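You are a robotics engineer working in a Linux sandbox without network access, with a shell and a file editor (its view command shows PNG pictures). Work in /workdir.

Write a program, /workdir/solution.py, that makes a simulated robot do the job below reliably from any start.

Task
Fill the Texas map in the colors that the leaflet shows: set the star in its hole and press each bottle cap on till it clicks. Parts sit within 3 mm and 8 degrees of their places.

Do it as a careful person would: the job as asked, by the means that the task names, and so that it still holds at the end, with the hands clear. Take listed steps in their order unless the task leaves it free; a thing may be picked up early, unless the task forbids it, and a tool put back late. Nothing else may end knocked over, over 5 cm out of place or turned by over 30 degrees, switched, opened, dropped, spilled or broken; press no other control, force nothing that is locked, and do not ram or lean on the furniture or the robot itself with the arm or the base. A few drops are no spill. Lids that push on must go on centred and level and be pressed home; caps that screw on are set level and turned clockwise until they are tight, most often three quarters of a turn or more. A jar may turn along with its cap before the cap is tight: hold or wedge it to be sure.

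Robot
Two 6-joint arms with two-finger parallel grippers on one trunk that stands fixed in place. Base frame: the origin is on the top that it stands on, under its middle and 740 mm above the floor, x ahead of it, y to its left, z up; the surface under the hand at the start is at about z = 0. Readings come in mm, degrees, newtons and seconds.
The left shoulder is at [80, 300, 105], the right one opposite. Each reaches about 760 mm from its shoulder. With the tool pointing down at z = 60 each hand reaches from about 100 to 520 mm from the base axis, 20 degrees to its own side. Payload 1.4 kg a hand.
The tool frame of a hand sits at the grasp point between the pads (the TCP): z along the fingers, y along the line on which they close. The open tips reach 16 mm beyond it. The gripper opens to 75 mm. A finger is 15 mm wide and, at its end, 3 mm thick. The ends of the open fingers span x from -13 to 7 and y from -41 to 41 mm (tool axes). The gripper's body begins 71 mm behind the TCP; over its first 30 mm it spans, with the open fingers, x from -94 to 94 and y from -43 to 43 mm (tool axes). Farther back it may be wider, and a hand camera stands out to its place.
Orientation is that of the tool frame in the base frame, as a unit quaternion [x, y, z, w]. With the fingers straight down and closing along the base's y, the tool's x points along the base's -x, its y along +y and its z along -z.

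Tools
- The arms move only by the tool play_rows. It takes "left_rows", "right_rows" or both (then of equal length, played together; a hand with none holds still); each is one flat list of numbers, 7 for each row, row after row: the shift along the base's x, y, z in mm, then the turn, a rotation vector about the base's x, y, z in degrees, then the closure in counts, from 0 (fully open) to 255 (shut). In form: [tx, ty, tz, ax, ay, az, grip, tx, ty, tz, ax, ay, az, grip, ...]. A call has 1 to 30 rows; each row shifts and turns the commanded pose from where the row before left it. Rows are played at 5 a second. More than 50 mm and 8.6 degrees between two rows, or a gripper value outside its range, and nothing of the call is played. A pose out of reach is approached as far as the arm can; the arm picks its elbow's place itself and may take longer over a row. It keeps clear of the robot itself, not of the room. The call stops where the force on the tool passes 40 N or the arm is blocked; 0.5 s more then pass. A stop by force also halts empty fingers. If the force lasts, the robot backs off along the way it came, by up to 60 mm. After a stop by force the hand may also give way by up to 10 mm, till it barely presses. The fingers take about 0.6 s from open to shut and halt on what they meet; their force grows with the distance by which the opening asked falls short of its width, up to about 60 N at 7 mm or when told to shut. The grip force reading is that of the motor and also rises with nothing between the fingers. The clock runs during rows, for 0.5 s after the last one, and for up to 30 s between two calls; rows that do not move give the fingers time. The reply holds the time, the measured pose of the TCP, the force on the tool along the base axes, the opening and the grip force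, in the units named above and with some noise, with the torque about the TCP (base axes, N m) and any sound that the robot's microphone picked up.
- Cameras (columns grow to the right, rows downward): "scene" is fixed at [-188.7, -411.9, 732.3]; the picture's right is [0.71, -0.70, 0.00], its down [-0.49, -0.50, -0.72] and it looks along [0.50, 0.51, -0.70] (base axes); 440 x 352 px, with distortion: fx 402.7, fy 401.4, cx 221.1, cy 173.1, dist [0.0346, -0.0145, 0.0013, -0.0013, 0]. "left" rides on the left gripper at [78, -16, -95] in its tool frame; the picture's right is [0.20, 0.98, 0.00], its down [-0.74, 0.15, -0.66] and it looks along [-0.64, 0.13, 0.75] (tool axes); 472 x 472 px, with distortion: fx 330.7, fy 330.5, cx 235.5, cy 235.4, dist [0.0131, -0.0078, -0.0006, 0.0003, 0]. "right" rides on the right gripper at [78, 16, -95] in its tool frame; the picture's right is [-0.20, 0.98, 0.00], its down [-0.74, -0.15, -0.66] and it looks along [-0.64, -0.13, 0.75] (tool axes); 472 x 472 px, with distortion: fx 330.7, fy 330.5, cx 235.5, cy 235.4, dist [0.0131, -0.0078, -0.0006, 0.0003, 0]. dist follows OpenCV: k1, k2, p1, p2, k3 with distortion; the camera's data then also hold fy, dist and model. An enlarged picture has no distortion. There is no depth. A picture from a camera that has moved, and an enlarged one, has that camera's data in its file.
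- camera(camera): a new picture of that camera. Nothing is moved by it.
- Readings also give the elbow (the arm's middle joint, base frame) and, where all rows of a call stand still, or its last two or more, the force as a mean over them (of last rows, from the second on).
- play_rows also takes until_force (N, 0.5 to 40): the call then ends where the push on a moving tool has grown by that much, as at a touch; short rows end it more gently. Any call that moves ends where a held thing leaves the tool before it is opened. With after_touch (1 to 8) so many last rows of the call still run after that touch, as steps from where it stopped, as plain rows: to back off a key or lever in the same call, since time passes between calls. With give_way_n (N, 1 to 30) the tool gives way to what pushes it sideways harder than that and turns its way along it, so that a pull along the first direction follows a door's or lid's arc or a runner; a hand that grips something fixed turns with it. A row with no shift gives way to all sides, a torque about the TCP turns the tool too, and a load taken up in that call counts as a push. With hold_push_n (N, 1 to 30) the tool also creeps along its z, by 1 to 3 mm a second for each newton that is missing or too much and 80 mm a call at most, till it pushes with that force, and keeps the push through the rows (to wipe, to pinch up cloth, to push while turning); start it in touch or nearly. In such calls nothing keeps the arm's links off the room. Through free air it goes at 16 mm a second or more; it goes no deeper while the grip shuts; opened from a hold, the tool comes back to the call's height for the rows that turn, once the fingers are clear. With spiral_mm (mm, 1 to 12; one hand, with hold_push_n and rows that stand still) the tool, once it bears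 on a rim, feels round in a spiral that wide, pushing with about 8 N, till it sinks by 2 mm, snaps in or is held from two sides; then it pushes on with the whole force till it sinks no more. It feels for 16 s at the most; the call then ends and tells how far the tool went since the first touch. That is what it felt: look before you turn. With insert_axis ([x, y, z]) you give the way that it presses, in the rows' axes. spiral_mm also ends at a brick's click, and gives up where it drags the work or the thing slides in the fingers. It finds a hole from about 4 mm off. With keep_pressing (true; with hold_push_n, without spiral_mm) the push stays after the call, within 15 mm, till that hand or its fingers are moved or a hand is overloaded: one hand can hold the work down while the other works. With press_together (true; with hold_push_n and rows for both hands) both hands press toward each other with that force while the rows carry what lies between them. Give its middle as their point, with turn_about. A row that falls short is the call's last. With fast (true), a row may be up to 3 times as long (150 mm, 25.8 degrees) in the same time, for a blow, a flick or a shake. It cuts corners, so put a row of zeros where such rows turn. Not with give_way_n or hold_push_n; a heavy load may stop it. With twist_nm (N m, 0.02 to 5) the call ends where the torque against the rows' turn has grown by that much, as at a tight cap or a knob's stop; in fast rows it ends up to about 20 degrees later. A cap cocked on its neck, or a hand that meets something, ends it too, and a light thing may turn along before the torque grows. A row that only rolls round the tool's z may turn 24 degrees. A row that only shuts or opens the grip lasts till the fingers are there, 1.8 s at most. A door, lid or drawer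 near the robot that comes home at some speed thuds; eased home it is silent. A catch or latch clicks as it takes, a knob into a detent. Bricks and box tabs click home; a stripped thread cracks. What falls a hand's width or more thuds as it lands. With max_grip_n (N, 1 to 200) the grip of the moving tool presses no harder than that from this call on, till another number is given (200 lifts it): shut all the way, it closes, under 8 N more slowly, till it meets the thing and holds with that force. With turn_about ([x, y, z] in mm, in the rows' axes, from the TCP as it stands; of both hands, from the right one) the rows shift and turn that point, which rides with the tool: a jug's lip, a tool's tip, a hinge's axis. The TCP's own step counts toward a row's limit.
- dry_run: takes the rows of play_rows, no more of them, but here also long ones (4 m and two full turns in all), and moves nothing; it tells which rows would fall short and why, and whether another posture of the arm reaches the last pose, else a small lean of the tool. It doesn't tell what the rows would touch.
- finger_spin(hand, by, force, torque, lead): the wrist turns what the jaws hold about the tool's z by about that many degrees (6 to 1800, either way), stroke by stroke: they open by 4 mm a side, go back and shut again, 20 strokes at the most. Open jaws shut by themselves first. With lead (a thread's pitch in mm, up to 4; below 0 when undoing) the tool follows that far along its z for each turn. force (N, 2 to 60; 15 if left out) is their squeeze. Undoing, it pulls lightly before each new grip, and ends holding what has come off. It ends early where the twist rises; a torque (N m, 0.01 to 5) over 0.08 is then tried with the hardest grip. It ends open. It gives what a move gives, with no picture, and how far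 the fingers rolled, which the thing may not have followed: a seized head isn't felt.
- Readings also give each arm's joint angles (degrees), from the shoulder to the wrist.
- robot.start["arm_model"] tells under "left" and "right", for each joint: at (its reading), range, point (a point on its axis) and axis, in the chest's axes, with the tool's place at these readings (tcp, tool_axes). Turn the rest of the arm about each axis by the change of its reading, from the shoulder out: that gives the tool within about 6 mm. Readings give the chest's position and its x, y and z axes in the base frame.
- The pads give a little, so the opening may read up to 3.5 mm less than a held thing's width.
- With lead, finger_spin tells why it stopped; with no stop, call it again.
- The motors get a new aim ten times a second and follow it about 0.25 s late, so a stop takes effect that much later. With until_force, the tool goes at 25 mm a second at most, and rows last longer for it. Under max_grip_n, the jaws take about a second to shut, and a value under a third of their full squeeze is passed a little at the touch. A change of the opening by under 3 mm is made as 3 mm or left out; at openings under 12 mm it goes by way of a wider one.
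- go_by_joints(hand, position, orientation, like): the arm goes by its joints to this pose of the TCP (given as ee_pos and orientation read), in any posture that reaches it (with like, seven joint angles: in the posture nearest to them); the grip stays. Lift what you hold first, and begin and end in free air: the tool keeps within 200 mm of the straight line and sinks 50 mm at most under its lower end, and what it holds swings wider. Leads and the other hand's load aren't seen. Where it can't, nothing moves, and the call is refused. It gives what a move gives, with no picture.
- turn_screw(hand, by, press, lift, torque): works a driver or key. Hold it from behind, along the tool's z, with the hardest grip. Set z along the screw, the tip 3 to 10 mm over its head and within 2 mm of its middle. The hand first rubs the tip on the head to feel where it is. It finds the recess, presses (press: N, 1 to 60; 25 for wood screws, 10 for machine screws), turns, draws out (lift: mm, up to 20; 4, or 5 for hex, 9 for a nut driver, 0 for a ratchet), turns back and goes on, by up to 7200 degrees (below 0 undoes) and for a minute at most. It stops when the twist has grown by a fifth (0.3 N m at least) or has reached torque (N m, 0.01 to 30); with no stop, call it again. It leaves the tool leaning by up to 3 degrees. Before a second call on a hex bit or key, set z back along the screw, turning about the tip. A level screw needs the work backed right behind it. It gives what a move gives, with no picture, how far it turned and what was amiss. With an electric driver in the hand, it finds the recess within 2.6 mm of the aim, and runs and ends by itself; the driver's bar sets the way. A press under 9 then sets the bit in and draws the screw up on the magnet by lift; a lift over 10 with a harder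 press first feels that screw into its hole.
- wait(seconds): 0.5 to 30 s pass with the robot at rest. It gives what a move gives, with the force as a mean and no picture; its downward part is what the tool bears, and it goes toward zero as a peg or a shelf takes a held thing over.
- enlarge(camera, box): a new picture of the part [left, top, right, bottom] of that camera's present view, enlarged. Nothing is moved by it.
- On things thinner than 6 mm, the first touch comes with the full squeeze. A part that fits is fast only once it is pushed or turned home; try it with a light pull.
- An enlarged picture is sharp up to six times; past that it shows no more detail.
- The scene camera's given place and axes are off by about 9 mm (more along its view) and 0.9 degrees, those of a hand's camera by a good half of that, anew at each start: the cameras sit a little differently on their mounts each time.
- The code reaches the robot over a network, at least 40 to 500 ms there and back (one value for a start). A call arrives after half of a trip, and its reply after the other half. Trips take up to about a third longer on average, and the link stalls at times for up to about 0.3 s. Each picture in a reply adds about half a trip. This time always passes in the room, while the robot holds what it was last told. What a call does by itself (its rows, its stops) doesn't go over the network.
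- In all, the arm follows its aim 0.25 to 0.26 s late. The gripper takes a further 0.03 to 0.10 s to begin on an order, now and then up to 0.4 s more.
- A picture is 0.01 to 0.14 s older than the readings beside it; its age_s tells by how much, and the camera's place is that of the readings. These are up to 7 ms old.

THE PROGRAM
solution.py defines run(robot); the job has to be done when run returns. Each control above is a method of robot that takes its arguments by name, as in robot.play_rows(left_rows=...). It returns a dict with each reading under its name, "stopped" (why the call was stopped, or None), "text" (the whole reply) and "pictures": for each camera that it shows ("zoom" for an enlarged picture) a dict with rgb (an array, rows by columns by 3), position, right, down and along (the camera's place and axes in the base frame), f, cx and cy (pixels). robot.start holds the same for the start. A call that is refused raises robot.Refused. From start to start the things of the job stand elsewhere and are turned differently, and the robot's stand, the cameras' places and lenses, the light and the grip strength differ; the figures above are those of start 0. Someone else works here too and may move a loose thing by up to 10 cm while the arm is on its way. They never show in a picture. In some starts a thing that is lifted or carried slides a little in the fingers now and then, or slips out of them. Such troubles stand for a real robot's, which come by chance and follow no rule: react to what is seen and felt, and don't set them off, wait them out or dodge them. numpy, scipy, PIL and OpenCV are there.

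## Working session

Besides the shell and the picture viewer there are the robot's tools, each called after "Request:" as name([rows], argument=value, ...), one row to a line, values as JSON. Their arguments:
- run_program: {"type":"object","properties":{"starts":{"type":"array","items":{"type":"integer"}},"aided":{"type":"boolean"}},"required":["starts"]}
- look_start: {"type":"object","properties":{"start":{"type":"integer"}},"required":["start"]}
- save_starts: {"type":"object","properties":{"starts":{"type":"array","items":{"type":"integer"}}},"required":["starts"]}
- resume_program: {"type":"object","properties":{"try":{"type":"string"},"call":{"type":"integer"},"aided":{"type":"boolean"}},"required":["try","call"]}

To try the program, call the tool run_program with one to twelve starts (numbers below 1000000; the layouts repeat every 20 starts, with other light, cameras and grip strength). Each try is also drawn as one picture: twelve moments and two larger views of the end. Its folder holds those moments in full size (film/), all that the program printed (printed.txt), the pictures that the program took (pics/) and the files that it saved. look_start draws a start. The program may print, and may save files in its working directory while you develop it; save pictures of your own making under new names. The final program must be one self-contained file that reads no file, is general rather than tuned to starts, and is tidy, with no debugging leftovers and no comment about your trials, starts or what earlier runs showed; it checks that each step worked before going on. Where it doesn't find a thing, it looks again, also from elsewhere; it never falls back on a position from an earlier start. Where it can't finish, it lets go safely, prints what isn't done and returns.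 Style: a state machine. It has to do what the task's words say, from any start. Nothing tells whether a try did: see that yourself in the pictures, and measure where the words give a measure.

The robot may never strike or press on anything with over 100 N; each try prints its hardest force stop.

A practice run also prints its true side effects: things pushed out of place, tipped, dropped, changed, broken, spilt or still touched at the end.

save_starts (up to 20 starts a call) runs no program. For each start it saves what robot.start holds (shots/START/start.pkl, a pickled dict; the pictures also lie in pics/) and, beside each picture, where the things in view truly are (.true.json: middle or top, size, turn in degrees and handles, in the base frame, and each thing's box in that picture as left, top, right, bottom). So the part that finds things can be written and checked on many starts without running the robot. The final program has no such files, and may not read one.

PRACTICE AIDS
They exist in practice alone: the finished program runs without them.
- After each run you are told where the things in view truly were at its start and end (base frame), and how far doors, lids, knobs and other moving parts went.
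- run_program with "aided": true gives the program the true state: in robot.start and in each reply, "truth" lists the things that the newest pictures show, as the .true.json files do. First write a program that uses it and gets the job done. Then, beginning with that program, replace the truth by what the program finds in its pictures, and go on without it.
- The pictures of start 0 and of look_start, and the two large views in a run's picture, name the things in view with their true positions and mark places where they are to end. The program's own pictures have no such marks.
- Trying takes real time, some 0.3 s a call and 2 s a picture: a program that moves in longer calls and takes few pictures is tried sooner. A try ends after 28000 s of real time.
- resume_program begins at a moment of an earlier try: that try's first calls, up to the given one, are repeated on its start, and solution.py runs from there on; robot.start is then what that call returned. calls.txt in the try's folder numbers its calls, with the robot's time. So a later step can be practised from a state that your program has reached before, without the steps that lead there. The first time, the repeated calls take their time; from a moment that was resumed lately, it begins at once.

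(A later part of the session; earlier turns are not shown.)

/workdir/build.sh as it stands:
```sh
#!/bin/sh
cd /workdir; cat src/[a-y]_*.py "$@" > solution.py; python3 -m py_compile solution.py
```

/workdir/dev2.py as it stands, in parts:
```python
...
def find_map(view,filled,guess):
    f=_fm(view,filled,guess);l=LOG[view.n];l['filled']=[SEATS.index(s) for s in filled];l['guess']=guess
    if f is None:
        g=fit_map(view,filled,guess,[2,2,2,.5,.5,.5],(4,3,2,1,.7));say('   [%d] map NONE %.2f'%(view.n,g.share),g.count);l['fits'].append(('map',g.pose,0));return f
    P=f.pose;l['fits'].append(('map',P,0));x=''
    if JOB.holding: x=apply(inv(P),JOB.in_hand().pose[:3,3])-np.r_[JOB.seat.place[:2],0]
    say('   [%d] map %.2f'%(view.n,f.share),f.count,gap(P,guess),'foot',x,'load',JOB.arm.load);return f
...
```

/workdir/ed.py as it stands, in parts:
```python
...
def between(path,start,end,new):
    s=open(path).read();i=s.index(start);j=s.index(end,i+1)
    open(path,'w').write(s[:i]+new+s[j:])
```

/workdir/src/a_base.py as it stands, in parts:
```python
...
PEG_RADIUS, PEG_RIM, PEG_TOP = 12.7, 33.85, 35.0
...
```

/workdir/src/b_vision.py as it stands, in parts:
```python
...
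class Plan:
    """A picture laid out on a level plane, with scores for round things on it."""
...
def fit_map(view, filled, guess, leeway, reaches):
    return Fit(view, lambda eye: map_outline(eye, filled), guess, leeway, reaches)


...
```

```bash
cd /workdir && sed -n 1,330p src/d_job.py
```

```text
# ---------------------------------------------------------------- grips
# A grip is the pinch's pose in the frame of the part that it takes.

REACH = 560.0                               # farthest seat that an arm serves
SPAN = 435.0                                # the hands stay within this to either side of the map
OPENING = {"star": 56.0, "cap": 46.0}
WIDTHS = {"star": (30.0, 43.0), "cap": (26.5, 32.5)}
SQUEEZE = 35.0
PUSH = 20.0
TRIES = 6                                   # setbacks allowed for each seat


def shape_of(kind):
    return "star" if kind == "star" else "cap"


def grips_for(kind):
    """A cap is taken by its skirt, the star between a point and the notch opposite."""
    for lean in (5, 0, 10, 15, 20, -6, 25, 30):
        turn = rot([0, -lean, 0]) @ DOWN
        if kind == "star":
            yield pose([0, 3.4, 13], turn)
            yield pose([0, 3.4, 13], rot([0, 0, 180]) @ turn)
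        else:
            yield pose([0, 0, 0.3], turn) @ pose([-lean / 10, 0, 0])


def ways_to_hold(arm, part, grip, roll=0.0):
    """The pinch's poses for a grip under the part's symmetry, the nearest to a roll first."""
    turns = range(0, 360, 72 if part.kind == "star" else 12)
    pinches = [part.pose @ pose(turn=[0, 0, turn]) @ grip for turn in turns]
    return sorted((pinch for pinch in pinches if abs(arm.roll(pinch)) < 100
                   and abs(pinch[2, 1]) < 0.35 and -pinch[2, 2] > 0.8),
                  key=lambda pinch: abs(arm.roll(pinch) - roll))


def cruise_with(grip):
    return CRUISE + 0.7 * max(grip[2, 3], 0)


class Clutter:
    """What stands in the way of the fingers: the map, and round things with their tops."""

    def __init__(self, frame, things):
        self.frame = frame
        self.things = np.array(things, float)   # rows of x, y, radius and top

    def clearance(self, points):
        """How far the points stay from all of it."""
        outline = OUTLINE.astype(np.float32)
        from_map = [max(-cv2.pointPolygonTest(outline, (x, y), True), z - MAP_TOP)
                    for x, y, z in apply(inv(self.frame), points)]
        beside = norm(points[:, None, :2] - self.things[:, :2]) - self.things[:, 2]
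        return min(*from_map, np.maximum(beside, points[:, 2:] - self.things[:, 3]).min())

    def clearest(self, pinches, opening):
        """Those poses at which the open fingers stay clear, or else come nearest to it."""
        fingers = np.vstack([(FINGER_HULL + [0, opening / 2, 0]) * [1, side, 1] for side in (-1, 1)])
        gaps = [self.clearance(apply(pinch, fingers)) for pinch in pinches]
        return [pinch for pinch, gap_ in zip(pinches, gaps) if gap_ >= min(3.0, max(gaps) - 1.0)]


def plan_grip(arm, part, seated, clutter, roll):
    """A grip with which the arm can take the part, and if possible seat it; else None."""
    best, most = None, (-1, 0)
    for grip in grips_for(part.kind):
        ways = clutter.clearest(ways_to_hold(arm, part, grip, roll), OPENING[shape_of(part.kind)])
        pinch, room = arm.roomiest(ways, cruise_with(grip))
        if room > 0.5:
            there = arm.roomiest(ways_to_hold(arm, seated, grip), cruise_with(grip))[1]
            rooms = np.clip(min(room, there), 0, AMPLE), min(room, AMPLE)
            if rooms > most:
                best, most = inv(part.pose) @ pinch, rooms
            if rooms[0] == AMPLE:
                break
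    return best


# ---------------------------------------------------------------- the job

class Job:
    """The state machine. Each state is a method that returns the next one."""

    def __init__(self, robot):
        self.robot = robot
        self.arms = [Arm(robot, side) for side in ("left", "right")]
        self.survey = Survey(self.arms)
        self.arm = self.arms[0]     # the arm at work; the other one is parked
        self.far_edge = np.inf      # the leaflet stands behind this x
        self.loose = []             # the parts seen lying about
        self.boards = []            # the places where caps were seen on their boards
        self.places = []            # the places still to look at
        self.filled = set()         # the seats in which a part was seen to sit
        self.clicked = set()        # the seats on which a cap was heard to click
        self.setbacks = Counter()
        self.seat = self.part = self.grip = None
        self.holding = False

    def run(self):
        state = self.find_map
        while state:
            try:
                state = state()
            except (Setback, self.robot.Refused) as setback:
                print("setback in", state.__name__ + ":", setback)
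                self.setbacks[self.seat] += 1
                state = self.recover if self.setbacks[self.seat] < TRIES + 3 else self.finish

    # ---- what the states share

    def use(self, arm):
        for other in self.arms:
            if other is not arm:
                other.park()
        self.arm = arm

    def nearer_arm(self, place):
        return min(self.arms, key=lambda arm: arm.reach(place) - 60 * (arm is self.arm))

    def open_seats(self):
        return [seat for seat in SEATS if seat not in self.filled and self.setbacks[seat] < TRIES]

    def unpressed(self):
        return [seat for seat in SEATS[1:] if seat in self.filled - self.clicked]

    def seated(self, seat, frame=None):
        """The part as it would sit in its seat."""
        return Part(seat.kind, (self.survey.map if frame is None else frame) @ pose(seat.place))

    def in_hand(self):
        return Part(self.part.kind, self.arm.pinch @ inv(self.grip))

    def clutter(self):
        things = [(*place, radius, top) for place in self.boards
                  for radius, top in ((PEG_RADIUS, BOARD_PEG_TOP), (40.0, BOARD_TOP))]
        things += [(*self.seated(seat).pose[:2, 3], PEG_RADIUS, seat.rim) for seat in SEATS]
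        for part in self.loose + [self.seated(seat) for seat in self.filled]:
            hull = apply(part.pose, hull_of(part.kind))
            things.append((*hull[:, :2].mean(0), norm(hull_of(part.kind)[0]), hull[:, 2].max()))
        return Clutter(self.survey.map, things)

    def seat_under(self, part):
        """The seat in which a part that was seen from afar sits, or None."""
        for seat in SEATS:
            off = middle_of(part) - middle_of(self.seated(seat))
            if seat.kind == part.kind and (norm(off) < 7 and tilt_of(part.pose) < 8
                                           or norm(off[:2]) < 14 and seat in self.clicked):
                return seat
        return None

    def scene(self):
        """The fixed camera's view, and the map's pose in it or None."""
        view = View(self.robot.camera(camera="scene")["pictures"]["scene"])
        guesses = Plan(view, PEG_RIM, (320, 0), 330).find_map(self.filled, range(0, 360, 3))
        fits = [fit_map(view, self.filled, guess, [10, 10, 8, 1, 1, 4], (5, 3, 2, 1))
                for guess in guesses]
        return view, max(fits, key=lambda fit: fit.count).pose if fits else None

    def sight_map(self):
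        """The map's pose as the hand's camera sees it now, or None."""
        view = self.arm.look()
        if self.holding:
            view.hide(hull_of(self.part.kind), self.in_hand().pose, 2.0)
        fit = find_map(view, self.filled, self.survey.map)
        if fit is None:
            return None
        from_hand = inv(self.arm.pinch) @ fit.pose
        if fit.count > 100:
            self.survey.learn(self.arm, fit.pose)
        return self.arm.pinch @ from_hand

    def need_map(self):
        frame = self.sight_map()
        if frame is None:
            raise Setback("the map is not where it was")
        return frame

    def seek_map(self):
        """Looks for the map from high up: where it was, where the scene shows it, and about."""
        def places():
            yield self.survey.map[:2, 3]
            seen = self.scene()[1]
            if seen is not None:
                yield seen[:2, 3]
            yield from middle + 90 * ring(6)[:, :2]

        middle = self.survey.map[:2, 3]
        for x, y in places():
            if self.arm.face([min(x, self.far_edge - 60), y, MAP_TOP], 225):
                if self.sight_map() is not None:
                    return
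        raise Setback("the map is not in sight")

    def sight_part(self, part, shift, turn, sunk=0.0):
        """A close look at a part whose pose is about known: the part as seen, or None."""
        middle = middle_of(part)
        view = self.arm.look(middle, (34 if part.kind == "star" else 22) + 2 * shift)
        for twin in [self.seated(seat) for seat in self.filled if seat.kind == part.kind]:
            if norm(middle_of(twin) - middle) > 20:
                view.hide(hull_of(twin.kind), twin.pose)
        fit = best_fit(view, part.kind, [part.pose], shift, turn, sunk)
        if not fit or fit.share < (0.75 if part.kind == "star" else 0.93):
            spots = Plan(view, middle[2], middle, 60).spots(part.kind)
            spot = next((spot for spot in spots if norm(spot - middle[:2]) < 25), middle[:2])
            guesses = [part.pose] + lies(part.kind, np.r_[spot, middle[2]])
            other = best_fit(view, part.kind, guesses, 6, 10, sunk)
            if other and (not fit or other.share > fit.share + 0.05):
                fit = other
        return fit and Part(part.kind, fit.pose)

    def sight_loose(self):
        """A close look at the part that is to be taken, which must still lie where it did."""
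        part = self.sight_part(self.part, 6, 3)
        if not part or any(norm((middle_of(part) - middle_of(self.seated(seat)))[:2]) < 12
                           for seat in self.filled):
            self.lose_track(self.part.pose, "the %s is not where it was" % shape_of(self.part.kind))
        if part.kind == "star":
            return part
        axis = part.pose[:3, 2]
        turn = np.cross([0, 0, np.sign(axis[2])], axis) if abs(axis[2]) < 0.994 else np.zeros(3)
        flip = np.eye(3) if axis[2] > 0 else DOWN
        return Part(part.kind, pose(part.pose[:3, 3], rot(np.degrees(turn)) @ flip))

    def grips_part(self):
        low, high = WIDTHS[shape_of(self.part.kind)]
        return low < self.arm.width < high

    def misfit(self):
        """The step that would take the held part home to its seat, from two fresh pictures."""
        frame = self.need_map()
        sunk = MAP_TOP - (inv(frame) @ self.in_hand().pose)[2, 3]
        seen = self.grips_part() and self.sight_part(self.in_hand(), 2, 4, (sunk + 1.5) * (sunk > 1))
        if not seen:
            raise Setback("no %s is seen in the fingers" % shape_of(self.part.kind))
        goal, held = self.seated(self.seat, frame).pose, seen.pose
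        self.grip = inv(held) @ self.arm.pinch
        step = np.r_[goal[:3, 3] - held[:3, 3], np.degrees(np.cross(held[:3, 2], goal[:3, 2]))]
        step[5] = wrap(yaw_of(goal) - yaw_of(held), 72) if self.seat.kind == "star" else 0.0
        return step

    def face_seat(self, seat):
        place = middle_of(self.seated(seat))
        self.use(self.nearer_arm(place))
        self.arm.open_to(75)
        self.arm.face(place, 175)

    def sight_seated(self, seat):
        """A close look at the part in a seat, which must sit level and centred in it."""
        frame = self.sight_map()
        if frame is None:
            self.seek_map()
            self.face_seat(seat)
            frame = self.need_map()
        seated = self.seated(seat, frame)
        part = self.sight_part(seated, 2, 4, MAP_TOP + 1.5 - HOLE_FLOOR)
        if not part:
            self.filled.discard(seat)
            self.lose_track(seated.pose, "no %s is seen in its seat" % shape_of(seat.kind))
        askew = norm(middle_of(part) - middle_of(seated)) > 3 or tilt_of(part.pose) > 6
        if askew and seat not in self.clicked:
            self.filled.discard(seat)
            self.loose.append(part)
            raise Setback("the %s sits askew" % shape_of(seat.kind))
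        return part

    def lose_track(self, frame, why):
        """Gives up what is known of the loose parts; the search will begin at the frame."""
        self.loose, self.places = [], [frame[:2, 3]]
        raise Setback(why)

    def look_for_parts(self, place):
        """Looks at a place and brings the list of loose parts up to date."""
        place = np.r_[min(place[0], self.far_edge), place[1], 20.0]
        self.use(self.nearer_arm(place))
        self.arm.open_to(75)
        if not self.arm.face(place, 195):
            return
        view = self.arm.look()
        for seat in self.filled:
            view.hide(hull_of(seat.kind), self.seated(seat).pose)
        seen = find_parts(view, place, 150)
        self.filled |= set(map(self.seat_under, seen)) - {None}
        seen = [part for part in seen if not self.seat_under(part)]
        self.loose = seen + [
            part for part in self.loose if norm((middle_of(part) - place)[:2]) > 25
            and all(norm(middle_of(part) - middle_of(other)) > 25 for other in seen)]
        self.boards += [part.pose[:2, 3] for part in seen if abs(part.pose[2, 3] - CAP_STORED) < 7]
        self.places = [other for other in self.places if norm(other - place[:2]) > 35]

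    def places_to_search(self):
        """Where the fixed camera shows something like a part, then all over the table."""
        for arm in self.arms:
            arm.park()
        view, seen = self.scene()
        offset = gap(self.survey.map, seen)[:2] if seen is not None else np.zeros(2)
        plan = Plan(view, 20.0, (280, 0), 520)
        kinds = {seat.kind for seat in self.open_seats()}
        hints = [spot + offset * (norm(offset) < 45) for kind in kinds for spot in plan.spots(kind)]
        right, left = -self.arms[1].verge, self.arms[0].verge
        hints = [spot for spot in hints if 100 < spot[0] < self.far_edge + 30 and right < spot[1] < left
                 and all(norm(spot - self.seated(seat).pose[:2, 3]) > 20 for seat in self.filled)]
        grid = itertools.product(np.arange(self.far_edge - 20, 120, -85),
                                 np.linspace(right + 20, left - 20, 7))
        return sorted(hints, key=lambda spot: spot[1]) + sorted(map(np.array, grid),
                                                                 key=lambda spot: spot[1])

    def free_spot(self):
        """A bare place on the table that both arms reach."""
        def clearance(spot):
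            return min(clutter.clearance(np.r_[spot, -99.0][None]) - 45, norm(spot) - 135,
                       *(norm(spot - board) - 115 for board in self.boards),
                       *(450 - arm.reach(spot) for arm in self.arms))

        clutter = self.clutter()
        spots = itertools.product(range(110, int(self.far_edge) - 30, 10), range(-200, 201, 10))
        return max(map(np.array, spots), key=clearance)

    def press(self):
        """Pushes straight down till a cap snaps or the push is firm, and eases off again."""
        depth = 0.0
        while not self.arm.snapped and self.arm.load < PUSH and depth < 26:
            step = 5.0 if self.arm.load < 5 else 2.5
            depth += step
            if self.arm.sink(step):
                depth = 0.0
                break
        self.arm.sink(-depth)
        if self.arm.snapped:
            self.clicked.add(self.seat)
```

```bash
cd /workdir && sed -n 330,620p src/d_job.py; cat ed.py; cat showlog.py
```

```text
            self.clicked.add(self.seat)

    def let_go(self):
        self.part = self.in_hand()
        self.arm.open_to(self.arm.width + 12)
        self.holding = False
        self.arm.rise()

    # ---- the states

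    def find_map(self):
        seen = self.scene()[1]
        self.survey.put_map(pose([300, 0, 0]) if seen is None else seen)
        return self.calibrate

    def calibrate(self):
        """Learns where each hand's camera and fingers truly are, from two views of the map."""
        for arm in self.arms:
            self.use(arm)
            if not arm.find_fingers(self.robot.start["pictures"][arm.side]):
                arm.park()
                if not arm.find_fingers(self.robot.camera(camera=arm.side)["pictures"][arm.side]):
                    raise Setback("the fingers are not in sight")
            self.seek_map()
            middle = self.survey.map[:3, 3]
            arm.verge = max(arm.verge, arm.sign * middle[1] + SPAN)
            place = middle + 70 * unit(np.r_[arm.base - middle[:2], 0]) + [0, 0, 70]
            arm.travel(arm.roomiest(arm.aim(place, lean, 30 * arm.sign) for lean in (0, 8, 16))[0])
            if self.sight_map() is None:
                raise Setback("the map is not in sight")
        self.far_edge = apply(self.survey.map, at_height(OUTLINE, 0))[:, 0].max()
        self.places = self.places_to_search()
        return self.take_stock

    def take_stock(self):
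        """Looks about till there is a part for each open seat."""
        searched = False
        while True:
            wanted = Counter(seat.kind for seat in self.open_seats())
            if not wanted - Counter(part.kind for part in self.loose):
                self.places = []
                return self.choose
            if not self.places:
                if searched:
                    break
                self.places, searched = self.places_to_search(), True
            place = self.places.pop(0)
            if all(norm(place - part.pose[:2, 3]) > 22 for part in self.loose):
                self.look_for_parts(place)
        for kind, count in (wanted - Counter(part.kind for part in self.loose)).items():
            print("not found:", count, kind)
            for seat in [seat for seat in self.open_seats() if seat.kind == kind][-count:]:
                self.setbacks[seat] = TRIES
        return self.choose

    def choose(self):
        """Pairs the parts of the leaflet's present step with their seats, for the least reach."""
        def strain(pair):
            places = pair[0].pose[:3, 3], self.seated(pair[1]).pose[:3, 3]
            return min((max(map(arm.reach, places)), index) for index, arm in enumerate(self.arms))

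        for self.seat in self.unpressed():
            if self.setbacks[self.seat] < TRIES:
                return self.revisit
        seats = self.open_seats()
        if not seats:
            return self.inspect
        seats = [seat for seat in seats if seat.kind == seats[0].kind]
        parts = [part for part in self.loose if part.kind == seats[0].kind]
        if len(parts) < len(seats):
            return self.take_stock
        pairs = min((list(zip(order, seats)) for order in itertools.permutations(parts, len(seats))),
                    key=lambda pairs: sum(strain(pair)[0] ** 8 for pair in pairs))
        self.part, self.seat = min(pairs, key=lambda pair: (
            self.arms[strain(pair)[1]] is not self.arm, -strain(pair)[0]))
        reach, index = strain((self.part, self.seat))
        place = self.part.pose[:3, 3]
        self.use(self.arms[index] if reach < REACH else min(self.arms, key=lambda a: a.reach(place)))
        return self.approach

    def approach(self):
        """Finds a grip that suits both the part and its seat, and looks at the part from over it."""
        arm = self.arm
        self.loose = [part for part in self.loose if part is not self.part]
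        arm.open_to(OPENING[shape_of(self.part.kind)])
        roll = (0, 0, 55, -55)[self.setbacks[self.seat] % 4]
        for _ in range(3):
            self.grip = plan_grip(arm, self.part, self.seated(self.seat), self.clutter(), roll)
            if self.grip is None:
                arm.face(middle_of(self.part), 175)
            else:
                arm.travel(self.part.pose @ self.grip, max(CRUISE, self.part.pose[2, 3] + 35))
            planned, self.part = self.part, self.sight_loose()
            change = gap(self.part.pose, planned.pose)
            if self.grip is not None and norm(change[:3]) < 15 and norm(change[3:]) < 8:
                return self.close_in
        self.loose.append(self.part)
        raise Setback("there is no grip for the %s" % shape_of(self.part.kind))

    def close_in(self):
        """Brings the open fingers round the part, guided by the camera."""
        arm = self.arm

        def target():
            pinch = self.part.pose @ self.grip
            return raised(pinch, 1.0 + 2.5 * abs(pinch[2, 0]))

        arm.go(nudged(target(), [0, 0, 16]), nudged(target(), [0, 0, 2]), stride=10.0)
        for _ in range(4):
            self.part = self.sight_loose()
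            miss = (inv(arm.pinch) @ target())[:3, 3]
            if (np.abs(miss) < [1.5, 1.5, 0.8]).all():
                break
            if norm(miss) > 9:
                self.loose.append(self.part)
                raise Setback("the %s has moved" % shape_of(self.part.kind))
            arm.settle(target())
        return self.grasp

    def grasp(self):
        arm = self.arm
        arm.shut(SQUEEZE)
        self.holding, self.grip = True, inv(self.part.pose) @ arm.pinch
        if not self.grips_part():
            raise Setback("the fingers missed the %s" % shape_of(self.part.kind))
        return self.carry

    def carry(self):
        arm = self.arm
        pinch, room = arm.roomiest(ways_to_hold(arm, self.seated(self.seat), self.grip),
                                   cruise_with(self.grip))
        if room < 0.5:
            return self.set_down
        arm.travel(pinch, cruise_with(self.grip))
        return self.align

    def align(self):
        """Holds the part level and centred, just over its seat."""
        arm, seat = self.arm, self.seat
        for look in range(7):
            step = self.misfit() + [0, 0, seat.rim + 2.5 - seat.place[2], 0, 0, 0]
            if norm(step[:2]) > 25 or norm(step[3:5]) > 35:
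                raise Setback("the %s is not over its seat" % shape_of(seat.kind))
            slack = 1 + 0.25 * look
            if (norm(step[:2]) < 0.7 * slack and abs(step[2]) < 1.3 * slack
                    and norm(step[3:5]) < 2 and abs(step[5]) < 0.7 * slack):
                return self.enter
            pinch = nudged(self.in_hand().pose, step) @ self.grip
            if arm.room(pinch) < 0:
                return self.set_down
            arm.settle(pinch)
        raise Setback("the %s does not come to rest over its seat" % shape_of(seat.kind))

    def enter(self):
        """Lowers the part past its seat's rim; where it catches there, lifts it and aims anew."""
        arm, seat = self.arm, self.seat
        depth, past = (7.0, 1.8) if seat.kind == "star" else (6.0, 1.1)
        arm.snapped = False
        self.clicked.discard(seat)
        arm.sink(depth)
        for _ in range(12):
            step = self.misfit()
            if arm.snapped or seat.place[2] - step[2] < seat.rim - past:
                return self.set_star if seat.kind == "star" else self.press_cap
            if norm(step[:2]) > 5:
                break
            extra = 1.5 * (arm.load < 4)
            arm.play([[0, 0, depth, 0, 0, 0], 0.6 * step * [1, 1, 0, 0, 0, 1]])
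            arm.sink(depth + extra)
        raise Setback("the %s does not enter its seat" % shape_of(seat.kind))

    def set_star(self):
        for _ in range(4):
            height = -self.misfit()[2]
            if height < 1.5:
                self.let_go()
                return self.check
            if self.arm.load < PUSH:
                self.arm.sink(height)
        raise Setback("the star sticks in its hole")

    def press_cap(self):
        self.press()
        self.let_go()
        return self.check

    def revisit(self):
        """Brings a seat into view whose cap has not been heard to click."""
        self.face_seat(self.seat)
        return self.check

    def check(self):
        """Sees whether the part that was let go sits in its seat."""
        seat = self.seat
        self.filled.add(seat)
        self.part = self.sight_seated(seat)
        if seat in self.unpressed():
            return self.push_home
        print("set:", seat.kind, "%d of %d" % (len(self.filled), len(SEATS)))
        return self.choose

    def push_home(self):
        """Presses a cap that lies loose on its peg with the ends of the shut fingers."""
        arm = self.arm
        arm.shut(SQUEEZE)
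        top = apply(self.part.pose, [0, 0, CAP_HEIGHT + 4])
        pinch = arm.roomiest(arm.aim(top, lean, roll) for lean in range(0, 31, 5)
                             for roll in (0, 30, -30))[0]
        lowest = -np.sign(pinch[2, 0]) * min(40 * abs(pinch[2, 0]), 4)
        arm.travel(pinch)
        arm.settle(pinch @ pose([-lowest, 0, 0]))
        arm.snapped = False
        self.press()
        arm.rise()
        arm.open_to(OPENING["cap"])
        if not arm.snapped:
            raise Setback("the cap did not click")
        return self.check

    def set_down(self):
        """Puts the held part on the table, for another grip or the other arm."""
        arm, spot = self.arm, self.free_spot()
        self.setbacks[self.seat] += 1
        lying = Part(self.part.kind, pose(np.r_[spot, 4.0]))
        pinch, room = arm.roomiest(ways_to_hold(arm, lying, self.grip), cruise_with(self.grip))
        if room < 0:
            pinch = arm.aim(np.r_[spot, 22.0], 5)
        arm.travel(pinch, cruise_with(self.grip))
        drop = arm.pinch[2, 3] - pinch[2, 3] + (4 if room >= 0 else 18)
        arm.play([[0, 0, -drop / 15, 0, 0, 0]] * 15, until_force=8)
        self.let_go()
        self.look_for_parts(spot)
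        return self.choose

    def recover(self):
        """Gets the hand clear after a setback, and takes the job up from there."""
        arm = self.arm
        if self.holding:
            arm.shut(SQUEEZE)
        if self.holding and self.grips_part():
            arm.rise(cruise_with(self.grip))
            if self.setbacks[self.seat] > 2:
                return self.set_down
            self.seek_map()
            return self.carry
        if self.holding:
            self.places = [arm.pinch[:2, 3]]
            self.let_go()
        arm.rise()
        if self.far_edge == np.inf:
            return self.find_map if self.setbacks[None] < 3 else self.finish
        return self.take_stock

    def inspect(self):
        """With the hands clear, sees that each part still sits; doubts get a close look."""
        for arm in self.arms:
            arm.park()
        view, frame = self.scene()
        frame = self.survey.map if frame is None else frame
        plan = Plan(view, frame[2, 3] + PEG_TOP + 2, frame[:2, 3], 200)
        spots = {kind: plan.spots(kind) for kind in KINDS}
        for seat in [seat for seat in SEATS if seat in self.filled]:
            if all(norm(spot - self.seated(seat, frame).pose[:2, 3]) > 8 for spot in spots[seat.kind]):
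                self.seat = seat
                self.face_seat(seat)
                self.sight_seated(seat)
        return self.finish

    def finish(self):
        for arm in self.arms:
            try:
                arm.rise()
                arm.open_to(75)
                arm.park()
            except (Setback, self.robot.Refused) as setback:
                print("the", arm.side, "arm is not parked:", setback)
        missing = [seat.kind for seat in SEATS if seat not in self.filled]
        unsure = [seat.kind for seat in self.unpressed()]
        if missing or unsure:
            print("not done: not set:", missing, "and not heard to click:", unsure)
        else:
            print("done: the star and all caps are set")


def run(robot):
    Job(robot).run()
import re
A,B,C,D=('src/a_base.py','src/b_vision.py','src/c_arm.py','src/d_job.py')
def sub(path,old,new):
    s=open(path).read()
    assert s.count(old)==1,(path,old,s.count(old))
    open(path,'w').write(s.replace(old,new))
def between(path,start,end,new):
    s=open(path).read();i=s.index(start);j=s.index(end,i+1)
    open(path,'w').write(s[:i]+new+s[j:])
from lib import *
import sys,zlib
def load(run,idx=None):
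    L=pickle.load(open(glob.glob(f'runs/{run}/log.pkl')[0],'rb'))
    F=sorted((f for f in glob.glob(f'runs/{run}/pics/*.png') if 'scene' not in f and '/000_' not in f),key=lambda f:int(f.split('/')[-1].split('_')[0]))
    for i,l in enumerate(L):
        if idx is not None and i not in idx: continue
        l['pic']['rgb']=cv2.imread(F[l['k']])[...,::-1]
        v=View(l['pic'],l['camera'])
        if l['hidden'] is not None: v.hidden=np.unpackbits(np.frombuffer(zlib.decompress(l['hidden']),'u1'))[:v.hidden.size].reshape(v.hidden.shape)
        l['v']=v
    return L
def img(l,i,raw=False):
    im=np.ascontiguousarray(np.asarray(l['pic']['rgb']).astype('u1'))
    for kind,P,sunk in ([] if raw else l.get('fits',[])):
        o=(lambda e:map_outline(e,{SEATS[k] for k in l['filled']})) if kind=='map' else (lambda e:star_outline(e,sunk)) if kind=='star' else (lambda e:cap_outline(e,kind,count=42))
        draw(l['v'],o,P,im=im)
    cv2.putText(im,f"{i} {l['tag']}",(4,16),0,.55,(255,255,0),1);return im
if __name__=='__main__':
    idx=eval('np.r_['+sys.argv[2]+']');L=load(sys.argv[1],idx)
    sheet([img(L[i],i) for i in idx if i<len(L)],cols=int(sys.argv[3]) if len(sys.argv)>3 else 4,size=int(sys.argv[4]) if len(sys.argv)>4 else 400)
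```

```bash
cd /workdir && cp -r src src_v3 && python3 - <<'E'
from ed import *
between(B,'def find_map(view, filled, guess):','    plan = Plan(view, PEG_RIM, guess[:2, 3], 260)','''def find_map(view, filled, guess):
    """The map's fit in a hand's picture, near the guess or elsewhere; None if it isn't seen."""
    near = [2, 2, 2, 0.5, 0.5, 0.5], (4, 3, 2, 1, 0.7)
    fit = fit_map(view, filled, guess, *near)
    if fit.share < 0.85 and fit.count > 100:
        fit = fit_map(view, filled, fit.pose, *near)
    if fit.share > 0.7 and fit.count > 20:
        return fit
''')
E
./build.sh dev2.py
```

```text
(no output)
```

Request:
run_program(starts=[10,15,16,18,3,5,13,7], aided=true)

```text
start 10: the program ran to its end; ended at 498 s after 431 calls; force stops 0; side effects: none; picture: runs/023_start10/film.png
truly, at the start (base frame, mm): texas map board middle [371.0, 18.0, 17.0], turned -91.0 degrees; lone star middle [392.0, -183.0, 22.0], turned -34.0 degrees; red crown cap middle [275.0, 335.0, 20.0], turned -95.0 degrees; blue crown cap middle [271.0, 284.0, 20.0], turned -95.0 degrees; white crown cap middle [266.0, 232.0, 20.0], turned -95.0 degrees; blue crown cap middle [327.0, 331.0, 20.0], turned -95.0 degrees; white crown cap middle [323.0, 279.0, 20.0], turned -95.0 degrees; blue crown cap middle [318.0, 227.0, 20.0], turned -95.0 degrees; red crown cap middle [374.0, 275.0, 20.0], turned -95.0 degrees; white crown cap middle [270.0, -201.0, 20.0], turned -90.0 degrees; blue crown cap middle [270.0, -253.0, 20.0], turned -90.0 degrees; red crown cap middle [270.0, -305.0, 20.0], turned -90.0 degrees; blue crown cap middle [322.0, -253.0, 20.0], turned -90.0 degrees; white crown cap middle [322.0, -305.0, 20.0], turned -90.0 degrees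; green crown cap middle [379.0, 326.0, 20.0], turned -95.0 degrees; left peg board middle [323.0, 279.0, 10.0], turned -95.0 degrees
truly, at the end (base frame, mm): texas map board middle [371.0, 18.0, 17.0], turned -91.0 degrees; lone star middle [363.0, -3.0, 29.0], turned -18.0 degrees; red crown cap middle [301.0, -15.0, 34.0], turned -160.0 degrees; blue crown cap middle [487.0, 52.0, 34.0], turned -123.0 degrees; white crown cap middle [424.0, 3.0, 34.0], turned -124.0 degrees; blue crown cap middle [366.0, 116.0, 34.0], turned -136.0 degrees; white crown cap middle [419.0, -44.0, 34.0], turned -135.0 degrees; blue crown cap middle [440.0, 53.0, 34.0], turned -113.0 degrees; red crown cap middle [255.0, -28.0, 34.0], turned -147.0 degrees; white crown cap middle [370.0, -103.0, 34.0], turned -84.0 degrees; blue crown cap middle [394.0, 57.0, 34.0], turned -58.0 degrees; red crown cap middle [334.0, -60.0, 34.0], turned -48.0 degrees; blue crown cap middle [350.0, 69.0, 34.0], turned -46.0 degrees; white crown cap middle [418.0, -92.0, 34.0], turned -61.0 degrees; green crown cap middle [379.0, 326.0, 20.0], turned -95.0 degrees; left peg board middle [323.0, 279.0, 10.0], turned -95.0 degrees
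set: star 1 of 13
set: blue 2 of 13
set: blue 3 of 13
set: blue 4 of 13
set: blue 5 of 13
set: blue 6 of 13
set: white 7 of 13
set: white 8 of 13
set: white 9 of 13
set: white 10 of 13
set: red 11 of 13
set: red 12 of 13
set: red 13 of 13
done: the star and all caps are set

start 15: the program ran to its end; ended at 437 s after 413 calls; force stops 0; side effects: none; picture: runs/023_start15/film.png
truly, at the start (base frame, mm): texas map board middle [359.0, 22.0, 17.0], turned -95.0 degrees; lone star middle [387.0, -303.0, 22.0], turned -177.0 degrees; red crown cap middle [266.0, 341.0, 20.0], turned -89.0 degrees; blue crown cap middle [267.0, 289.0, 20.0], turned -89.0 degrees; white crown cap middle [269.0, 237.0, 20.0], turned -89.0 degrees; blue crown cap middle [318.0, 342.0, 20.0], turned -89.0 degrees; white crown cap middle [319.0, 290.0, 20.0], turned -89.0 degrees; blue crown cap middle [321.0, 238.0, 20.0], turned -89.0 degrees; red crown cap middle [371.0, 292.0, 20.0], turned -89.0 degrees; white crown cap middle [270.0, -201.0, 20.0], turned -90.0 degrees; blue crown cap middle [270.0, -253.0, 20.0], turned -90.0 degrees; red crown cap middle [270.0, -305.0, 20.0], turned -90.0 degrees; blue crown cap middle [322.0, -253.0, 20.0], turned -90.0 degrees; white crown cap middle [322.0, -305.0, 20.0], turned -90.0 degrees; green crown cap middle [370.0, 344.0, 20.0], turned -89.0 degrees; left peg board middle [319.0, 290.0, 10.0], turned -89.0 degrees
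truly, at the end (base frame, mm): texas map board middle [359.0, 23.0, 17.0], turned -95.0 degrees; lone star middle [351.0, 0.0, 29.0], turned -95.0 degrees; red crown cap middle [287.0, -6.0, 34.0], turned -157.0 degrees; blue crown cap middle [478.0, 48.0, 34.0], turned -123.0 degrees; white crown cap middle [411.0, 4.0, 34.0], turned -111.0 degrees; blue crown cap middle [430.0, 52.0, 34.0], turned -134.0 degrees; white crown cap middle [402.0, -44.0, 34.0], turned -136.0 degrees; blue crown cap middle [361.0, 121.0, 34.0], turned -111.0 degrees; red crown cap middle [240.0, -14.0, 34.0], turned -147.0 degrees; white crown cap middle [398.0, -91.0, 34.0], turned -77.0 degrees; blue crown cap middle [385.0, 60.0, 34.0], turned -51.0 degrees; red crown cap middle [317.0, -53.0, 34.0], turned -52.0 degrees; blue crown cap middle [342.0, 75.0, 34.0], turned -50.0 degrees; white crown cap middle [349.0, -98.0, 34.0], turned -53.0 degrees; green crown cap middle [370.0, 344.0, 20.0], turned -89.0 degrees; right peg board middle [322.0, -253.0, 10.0], turned -90.0 degrees
set: star 1 of 13
set: blue 2 of 13
set: blue 3 of 13
set: blue 4 of 13
set: blue 5 of 13
set: blue 6 of 13
set: white 7 of 13
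set: white 8 of 13
set: white 9 of 13
set: white 10 of 13
set: red 11 of 13
set: red 12 of 13
set: red 13 of 13
done: the star and all caps are set

start 16: the program ran to its end; ended at 480 s after 430 calls; force stops 0; side effects: none; picture: runs/023_start16/film.png
truly, at the start (base frame, mm): texas map board middle [372.0, -5.0, 17.0], turned -91.0 degrees; lone star middle [401.0, -259.0, 22.0], turned -29.0 degrees; red crown cap middle [264.0, 338.0, 20.0], turned -91.0 degrees; blue crown cap middle [263.0, 286.0, 20.0], turned -91.0 degrees; white crown cap middle [261.0, 234.0, 20.0], turned -91.0 degrees; blue crown cap middle [316.0, 337.0, 20.0], turned -91.0 degrees; white crown cap middle [315.0, 285.0, 20.0], turned -91.0 degrees; blue crown cap middle [313.0, 233.0, 20.0], turned -91.0 degrees; red crown cap middle [367.0, 283.0, 20.0], turned -91.0 degrees; white crown cap middle [270.0, -201.0, 20.0], turned -90.0 degrees; blue crown cap middle [270.0, -253.0, 20.0], turned -90.0 degrees; red crown cap middle [270.0, -305.0, 20.0], turned -90.0 degrees; blue crown cap middle [322.0, -253.0, 20.0], turned -90.0 degrees; white crown cap middle [322.0, -305.0, 20.0], turned -90.0 degrees; green crown cap middle [368.0, 335.0, 20.0], turned -91.0 degrees; left peg board middle [315.0, 285.0, 10.0], turned -91.0 degrees
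truly, at the end (base frame, mm): texas map board middle [371.0, -5.0, 17.0], turned -90.0 degrees; lone star middle [361.0, -27.0, 29.0], turned 54.0 degrees; red crown cap middle [301.0, -39.0, 34.0], turned -158.0 degrees; blue crown cap middle [487.0, 31.0, 34.0], turned -133.0 degrees; white crown cap middle [425.0, -19.0, 34.0], turned -123.0 degrees; blue crown cap middle [365.0, 93.0, 34.0], turned -135.0 degrees; white crown cap middle [420.0, -67.0, 34.0], turned -134.0 degrees; blue crown cap middle [439.0, 31.0, 34.0], turned -111.0 degrees; red crown cap middle [255.0, -52.0, 34.0], turned -157.0 degrees; white crown cap middle [420.0, -115.0, 34.0], turned -84.0 degrees; blue crown cap middle [393.0, 34.0, 34.0], turned -60.0 degrees; red crown cap middle [335.0, -83.0, 34.0], turned -48.0 degrees; blue crown cap middle [349.0, 45.0, 34.0], turned 48.0 degrees; white crown cap middle [371.0, -126.0, 34.0], turned -60.0 degrees; green crown cap middle [368.0, 335.0, 20.0], turned -91.0 degrees; left peg board middle [315.0, 285.0, 10.0], turned -91.0 degrees
set: star 1 of 13
set: blue 2 of 13
set: blue 3 of 13
set: blue 4 of 13
set: blue 5 of 13
set: blue 6 of 13
set: white 7 of 13
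set: white 8 of 13
set: white 9 of 13
set: white 10 of 13
set: red 11 of 13
set: red 12 of 13
set: red 13 of 13
done: the star and all caps are set

start 18: the program ran to its end; ended at 439 s after 456 calls; force stops 0; side effects: none; picture: runs/023_start18/film.png
truly, at the start (base frame, mm): texas map board middle [315.0, -23.0, 17.0], turned -93.0 degrees; lone star middle [365.0, -328.0, 18.0], turned 140.0 degrees; red crown cap middle [220.0, 285.0, 20.0], turned -90.0 degrees; blue crown cap middle [220.0, 233.0, 20.0], turned -90.0 degrees; white crown cap middle [220.0, 181.0, 20.0], turned -90.0 degrees; blue crown cap middle [272.0, 285.0, 20.0], turned -90.0 degrees; white crown cap middle [272.0, 233.0, 20.0], turned -90.0 degrees; blue crown cap middle [272.0, 181.0, 20.0], turned -90.0 degrees; red crown cap middle [324.0, 233.0, 20.0], turned -90.0 degrees; white crown cap middle [220.0, -251.0, 20.0], turned -90.0 degrees; blue crown cap middle [220.0, -303.0, 20.0], turned -90.0 degrees; red crown cap middle [220.0, -355.0, 20.0], turned -90.0 degrees; blue crown cap middle [272.0, -303.0, 20.0], turned -90.0 degrees; white crown cap middle [272.0, -355.0, 20.0], turned -90.0 degrees; green crown cap middle [324.0, 285.0, 20.0], turned -90.0 degrees; green crown cap middle [272.0, -251.0, 20.0], turned -90.0 degrees
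truly, at the end (base frame, mm): texas map board middle [315.0, -23.0, 17.0], turned -93.0 degrees; lone star middle [306.0, -48.0, 29.0], turned -165.0 degrees; red crown cap middle [244.0, -53.0, 34.0], turned -170.0 degrees; blue crown cap middle [433.0, 7.0, 34.0], turned -122.0 degrees; white crown cap middle [368.0, -40.0, 34.0], turned -101.0 degrees; blue crown cap middle [314.0, 76.0, 34.0], turned -136.0 degrees; white crown cap middle [361.0, -87.0, 34.0], turned -122.0 degrees; blue crown cap middle [296.0, 29.0, 34.0], turned -101.0 degrees; red crown cap middle [197.0, -64.0, 34.0], turned -147.0 degrees; white crown cap middle [358.0, -135.0, 34.0], turned -62.0 degrees; blue crown cap middle [385.0, 9.0, 34.0], turned -26.0 degrees; red crown cap middle [275.0, -99.0, 34.0], turned -16.0 degrees; blue crown cap middle [339.0, 15.0, 34.0], turned -39.0 degrees; white crown cap middle [309.0, -143.0, 34.0], turned -51.0 degrees; green crown cap middle [324.0, 285.0, 20.0], turned -90.0 degrees; right peg board middle [272.0, -303.0, 10.0], turned -90.0 degrees
set: star 1 of 13
set: blue 2 of 13
set: blue 3 of 13
set: blue 4 of 13
set: blue 5 of 13
set: blue 6 of 13
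set: white 7 of 13
set: white 8 of 13
set: white 9 of 13
set: white 10 of 13
set: red 11 of 13
set: red 12 of 13
set: red 13 of 13
done: the star and all caps are set

start 3: the program ran to its end; ended at 417 s after 413 calls; force stops 0; side effects: none; picture: runs/023_start3/film.png
truly, at the start (base frame, mm): texas map board middle [250.0, -20.0, 17.0], turned -90.0 degrees; lone star middle [313.0, -234.0, 18.0], turned 21.0 degrees; red crown cap middle [170.0, 285.0, 20.0], turned -90.0 degrees; blue crown cap middle [170.0, 233.0, 20.0], turned -90.0 degrees; white crown cap middle [170.0, 181.0, 20.0], turned -90.0 degrees; blue crown cap middle [222.0, 285.0, 20.0], turned -90.0 degrees; white crown cap middle [222.0, 233.0, 20.0], turned -90.0 degrees; blue crown cap middle [222.0, 181.0, 20.0], turned -90.0 degrees; red crown cap middle [274.0, 233.0, 20.0], turned -90.0 degrees; white crown cap middle [170.0, -251.0, 20.0], turned -90.0 degrees; blue crown cap middle [170.0, -303.0, 20.0], turned -90.0 degrees; red crown cap middle [170.0, -355.0, 20.0], turned -90.0 degrees; blue crown cap middle [222.0, -303.0, 20.0], turned -90.0 degrees; white crown cap middle [222.0, -355.0, 20.0], turned -90.0 degrees; green crown cap middle [274.0, 285.0, 20.0], turned -90.0 degrees; green crown cap middle [222.0, -251.0, 20.0], turned -90.0 degrees
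truly, at the end (base frame, mm): texas map board middle [231.0, -58.0, 17.0], turned -91.0 degrees; lone star middle [221.0, -81.0, 29.0], turned 54.0 degrees; red crown cap middle [161.0, -92.0, 34.0], turned 98.0 degrees; blue crown cap middle [254.0, -19.0, 34.0], turned -144.0 degrees; white crown cap middle [284.0, -73.0, 34.0], turned -118.0 degrees; blue crown cap middle [226.0, 40.0, 34.0], turned -154.0 degrees; white crown cap middle [279.0, -121.0, 34.0], turned -156.0 degrees; blue crown cap middle [210.0, -8.0, 34.0], turned -119.0 degrees; red crown cap middle [114.0, -104.0, 34.0], turned -155.0 degrees; white crown cap middle [278.0, -169.0, 34.0], turned -47.0 degrees; blue crown cap middle [347.0, -24.0, 34.0], turned 84.0 degrees; red crown cap middle [194.0, -136.0, 34.0], turned 25.0 degrees; blue crown cap middle [299.0, -24.0, 34.0], turned -23.0 degrees; white crown cap middle [229.0, -179.0, 34.0], turned -33.0 degrees; green crown cap middle [274.0, 285.0, 20.0], turned -90.0 degrees; right peg board middle [222.0, -303.0, 10.0], turned -90.0 degrees
set: star 1 of 13
set: blue 2 of 13
set: blue 3 of 13
set: blue 4 of 13
set: blue 5 of 13
set: blue 6 of 13
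set: white 7 of 13
set: white 8 of 13
set: white 9 of 13
set: white 10 of 13
set: red 11 of 13
set: red 12 of 13
set: red 13 of 13
done: the star and all caps are set

start 5: the program ran to its end; ended at 496 s after 472 calls; force stops 0; side effects: none; picture: runs/023_start5/film.png
truly, at the start (base frame, mm): texas map board middle [352.0, 1.0, 17.0], turned -89.0 degrees; lone star middle [399.0, -327.0, 22.0], turned -172.0 degrees; red crown cap middle [259.0, 331.0, 20.0], turned -85.0 degrees; blue crown cap middle [264.0, 279.0, 20.0], turned -85.0 degrees; white crown cap middle [269.0, 228.0, 20.0], turned -85.0 degrees; blue crown cap middle [311.0, 336.0, 20.0], turned -85.0 degrees; white crown cap middle [316.0, 284.0, 20.0], turned -85.0 degrees; blue crown cap middle [321.0, 232.0, 20.0], turned -85.0 degrees; red crown cap middle [368.0, 289.0, 20.0], turned -85.0 degrees; white crown cap middle [270.0, -201.0, 20.0], turned -90.0 degrees; blue crown cap middle [270.0, -253.0, 20.0], turned -90.0 degrees; red crown cap middle [270.0, -305.0, 20.0], turned -90.0 degrees; blue crown cap middle [322.0, -253.0, 20.0], turned -90.0 degrees; white crown cap middle [322.0, -305.0, 20.0], turned -90.0 degrees; green crown cap middle [363.0, 341.0, 20.0], turned -85.0 degrees; left peg board middle [316.0, 284.0, 10.0], turned -85.0 degrees
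truly, at the end (base frame, mm): texas map board middle [352.0, 1.0, 17.0], turned -88.0 degrees; lone star middle [346.0, -23.0, 29.0], turned -89.0 degrees; red crown cap middle [283.0, -36.0, 34.0], turned -148.0 degrees; blue crown cap middle [467.0, 39.0, 34.0], turned -114.0 degrees; white crown cap middle [402.0, -60.0, 34.0], turned -100.0 degrees; blue crown cap middle [419.0, 38.0, 34.0], turned -160.0 degrees; white crown cap middle [406.0, -12.0, 34.0], turned -125.0 degrees; blue crown cap middle [343.0, 98.0, 34.0], turned -112.0 degrees; red crown cap middle [237.0, -50.0, 34.0], turned 175.0 degrees; white crown cap middle [404.0, -108.0, 34.0], turned -82.0 degrees; blue crown cap middle [373.0, 40.0, 34.0], turned -58.0 degrees; red crown cap middle [318.0, -79.0, 34.0], turned -46.0 degrees; blue crown cap middle [329.0, 50.0, 34.0], turned -44.0 degrees; white crown cap middle [355.0, -120.0, 34.0], turned -58.0 degrees; green crown cap middle [363.0, 341.0, 20.0], turned -85.0 degrees; left peg board middle [316.0, 284.0, 10.0], turned -85.0 degrees
set: star 1 of 13
set: blue 2 of 13
set: blue 3 of 13
set: blue 4 of 13
set: blue 5 of 13
set: blue 6 of 13
set: white 7 of 13
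set: white 8 of 13
set: white 9 of 13
set: white 10 of 13
set: red 11 of 13
set: red 12 of 13
set: red 13 of 13
done: the star and all caps are set

start 13: the program ran to its end; ended at 491 s after 439 calls; force stops 0; side effects: none; picture: runs/023_start13/film.png
truly, at the start (base frame, mm): texas map board middle [287.0, 17.0, 17.0], turned -169.0 degrees; lone star middle [417.0, -299.0, 17.0], turned -26.0 degrees; red crown cap middle [270.0, 335.0, 20.0], turned -90.0 degrees; blue crown cap middle [270.0, 283.0, 20.0], turned -90.0 degrees; white crown cap middle [270.0, 231.0, 20.0], turned -90.0 degrees; blue crown cap middle [322.0, 335.0, 20.0], turned -90.0 degrees; white crown cap middle [322.0, 283.0, 20.0], turned -90.0 degrees; blue crown cap middle [322.0, 231.0, 20.0], turned -90.0 degrees; red crown cap middle [374.0, 283.0, 20.0], turned -90.0 degrees; white crown cap middle [270.0, -201.0, 20.0], turned -90.0 degrees; blue crown cap middle [270.0, -253.0, 20.0], turned -90.0 degrees; red crown cap middle [270.0, -305.0, 20.0], turned -90.0 degrees; blue crown cap middle [322.0, -253.0, 20.0], turned -90.0 degrees; white crown cap middle [322.0, -305.0, 20.0], turned -90.0 degrees; green crown cap middle [374.0, 335.0, 20.0], turned -90.0 degrees; left peg board middle [322.0, 283.0, 10.0], turned -90.0 degrees
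truly, at the end (base frame, mm): texas map board middle [287.0, 17.0, 17.0], turned -169.0 degrees; lone star middle [260.0, 22.0, 29.0], turned 47.0 degrees; red crown cap middle [219.0, 122.0, 34.0], turned -150.0 degrees; blue crown cap middle [382.0, 42.0, 34.0], turned -127.0 degrees; white crown cap middle [168.0, -6.0, 34.0], turned -139.0 degrees; blue crown cap middle [330.0, 3.0, 34.0], turned -151.0 degrees; white crown cap middle [188.0, -52.0, 34.0], turned 161.0 degrees; blue crown cap middle [332.0, 48.0, 34.0], turned -117.0 degrees; red crown cap middle [240.0, 79.0, 34.0], turned -139.0 degrees; white crown cap middle [283.0, -38.0, 34.0], turned -69.0 degrees; blue crown cap middle [344.0, -90.0, 34.0], turned -67.0 degrees; red crown cap middle [203.0, 37.0, 34.0], turned -19.0 degrees; blue crown cap middle [335.0, -43.0, 34.0], turned -54.0 degrees; white crown cap middle [235.0, -43.0, 34.0], turned -33.0 degrees; green crown cap middle [374.0, 335.0, 20.0], turned -90.0 degrees; right peg board middle [322.0, -253.0, 10.0], turned -90.0 degrees
set: star 1 of 13
set: blue 2 of 13
set: blue 3 of 13
set: blue 4 of 13
set: blue 5 of 13
set: blue 6 of 13
set: white 7 of 13
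set: white 8 of 13
set: white 9 of 13
set: white 10 of 13
set: red 11 of 13
set: red 12 of 13
set: red 13 of 13
done: the star and all caps are set

start 7: the program ran to its end; ended at 439 s after 447 calls; force stops 0; side effects: none; picture: runs/023_start7/film.png
truly, at the start (base frame, mm): texas map board middle [344.0, 7.0, 17.0], turned -93.0 degrees; lone star middle [382.0, -219.0, 22.0], turned 158.0 degrees; red crown cap middle [270.0, 335.0, 20.0], turned -90.0 degrees; blue crown cap middle [270.0, 283.0, 20.0], turned -90.0 degrees; blue crown cap middle [322.0, 335.0, 20.0], turned -90.0 degrees; white crown cap middle [322.0, 283.0, 20.0], turned -90.0 degrees; blue crown cap middle [322.0, 231.0, 20.0], turned -90.0 degrees; red crown cap middle [374.0, 283.0, 20.0], turned -90.0 degrees; white crown cap middle [274.0, -202.0, 20.0], turned -92.0 degrees; blue crown cap middle [272.0, -254.0, 20.0], turned -92.0 degrees; red crown cap middle [271.0, -306.0, 20.0], turned -92.0 degrees; blue crown cap middle [324.0, -256.0, 20.0], turned -92.0 degrees; white crown cap middle [323.0, -308.0, 20.0], turned -92.0 degrees; green crown cap middle [374.0, 335.0, 20.0], turned -90.0 degrees; left peg board middle [322.0, 283.0, 10.0], turned -90.0 degrees; right peg board middle [324.0, -256.0, 10.0], turned -92.0 degrees
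truly, at the end (base frame, mm): texas map board middle [281.0, 33.0, 17.0], turned -89.0 degrees; lone star middle [274.0, 8.0, 29.0], turned -161.0 degrees; red crown cap middle [166.0, -17.0, 34.0], turned -178.0 degrees; blue crown cap middle [272.0, 131.0, 34.0], turned -130.0 degrees; white crown cap middle [331.0, -28.0, 34.0], turned -117.0 degrees; blue crown cap middle [396.0, 72.0, 34.0], turned -131.0 degrees; white crown cap middle [335.0, 20.0, 34.0], turned -131.0 degrees; blue crown cap middle [348.0, 70.0, 34.0], turned -106.0 degrees; red crown cap middle [212.0, -3.0, 34.0], turned 172.0 degrees; white crown cap middle [332.0, -75.0, 34.0], turned -74.0 degrees; blue crown cap middle [302.0, 73.0, 34.0], turned -48.0 degrees; red crown cap middle [247.0, -46.0, 34.0], turned -36.0 degrees; blue crown cap middle [258.0, 83.0, 34.0], turned -36.0 degrees; white crown cap middle [284.0, -88.0, 34.0], turned -47.0 degrees; right peg board middle [324.0, -256.0, 10.0], turned -92.0 degrees; left peg board middle [322.0, 283.0, 10.0], turned -90.0 degrees
set: star 1 of 13
set: blue 2 of 13
set: blue 3 of 13
set: blue 4 of 13
set: blue 5 of 13
set: blue 6 of 13
set: white 7 of 13
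set: white 8 of 13
set: white 9 of 13
set: white 10 of 13
set: red 11 of 13
set: red 12 of 13
set: red 13 of 13
done: the star and all caps are set
```

```bash
cd /workdir && grep -h "setback" runs/0[12]*/trace.txt runs/0[12]*/printed.txt 2>/dev/null | sed 's/^>> //' | sort | uniq -c | sort -rn | head -30; grep -il "slip\|left the\|leaves" runs/*/trace.txt; grep -h "     #" runs/02[0-3]*/trace.txt | sed 's/#[0-9]* //; s/[0-9.]\+/N/g' | sort | uniq -c | sort -rn | head -20
```

```text
     26 setback in approach: there is no grip for the cap
      8 setback in enter: the star does not enter its seat
      8 setback in align: the map is not where it was
      8 setback in align: no cap is seen in the fingers
      6 setback in check: the map is not where it was
      4 setback in set_star: the star did not go in
      4 setback in approach: the cap is not where it was
      4 setback in align: the star does not come to rest over its seat
      4 setback in align: the cap is not over its seat
      3 setback in press_cap: the cap did not go over its peg
      3 setback in grasp: no cap in the fingers
      2 setback in take_stock: stopped in row 5 (right hand): the arm was blocked (forearm on something outside); the commanded pose is now the measured one
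      2 setback in take_stock: stopped in row 3 (right hand): the arm was blocked; the commanded pose is now the measured one
      2 setback in take_stock: stopped in row 2 (right hand): the arm was blocked; the commanded pose is now the measured one
      2 setback in take_stock: stopped in row 2 (right hand): the arm was blocked (forearm on something outside); the commanded pose is now the measured one
      2 setback in set_star: no star is seen in the fingers
      2 setback in set_down: stopped in row 6 (right hand): the force on the tool passed its limit at 61 N (the readings are from after the stop); the commanded pose is now the measured one
      2 setback in set_down: stopped in row 6 (right hand): the force on the tool passed its limit at 59 N (the readings are from after the stop); the commanded pose is now the measured one
      2 setback in set_down: stopped in row 6 (right hand): the force on the tool passed its limit at 55 N (the readings are from after the stop); the commanded pose is now the measured one
      2 setback in enter: the cap does not enter its seat
      2 setback in close_in: something is in the way of the fingers
      2 setback in check: the cap does not sit in its seat
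      2 setback in carry: stopped in row 6 (right hand): the held thing left the tool; the commanded pose is now the measured one
      2 setback in carry: stopped in row 4 (right hand): the held thing left the tool; the commanded pose is now the measured one
      1 setback in carry: stopped in row 5 (left hand): the held thing left the tool; the commanded pose is now the measured one
      1 setback in align: stopped in row 8 (left hand): the held thing left the tool; the commanded pose is now the measured one
      1 setback in align: stopped in row 3 (left hand): the held thing left the tool; the commanded pose is now the measured one
runs/020_start1/trace.txt
    271      heard: snap
      4      heard: pop
      3      stopped in row N (right hand): the force on the tool passed its limit at N N (the readings are from after the stop); the commanded pose is now the measured one
      2      the right forearm leant on something, up to N N stopped in row N (right hand): the arm was blocked; the commanded pose is now the measured one
      2      the right forearm leant on something, up to N N stopped in row N (right hand): the arm was blocked (forearm on something outside); the commanded pose is now the measured one
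      2      stopped in row N (right hand): the held thing left the tool; the commanded pose is now the measured one
      2      stopped in row N (right hand): the force on the tool changed by as much as was asked; the commanded pose now lies on the row's line, as far along as the tool got
```

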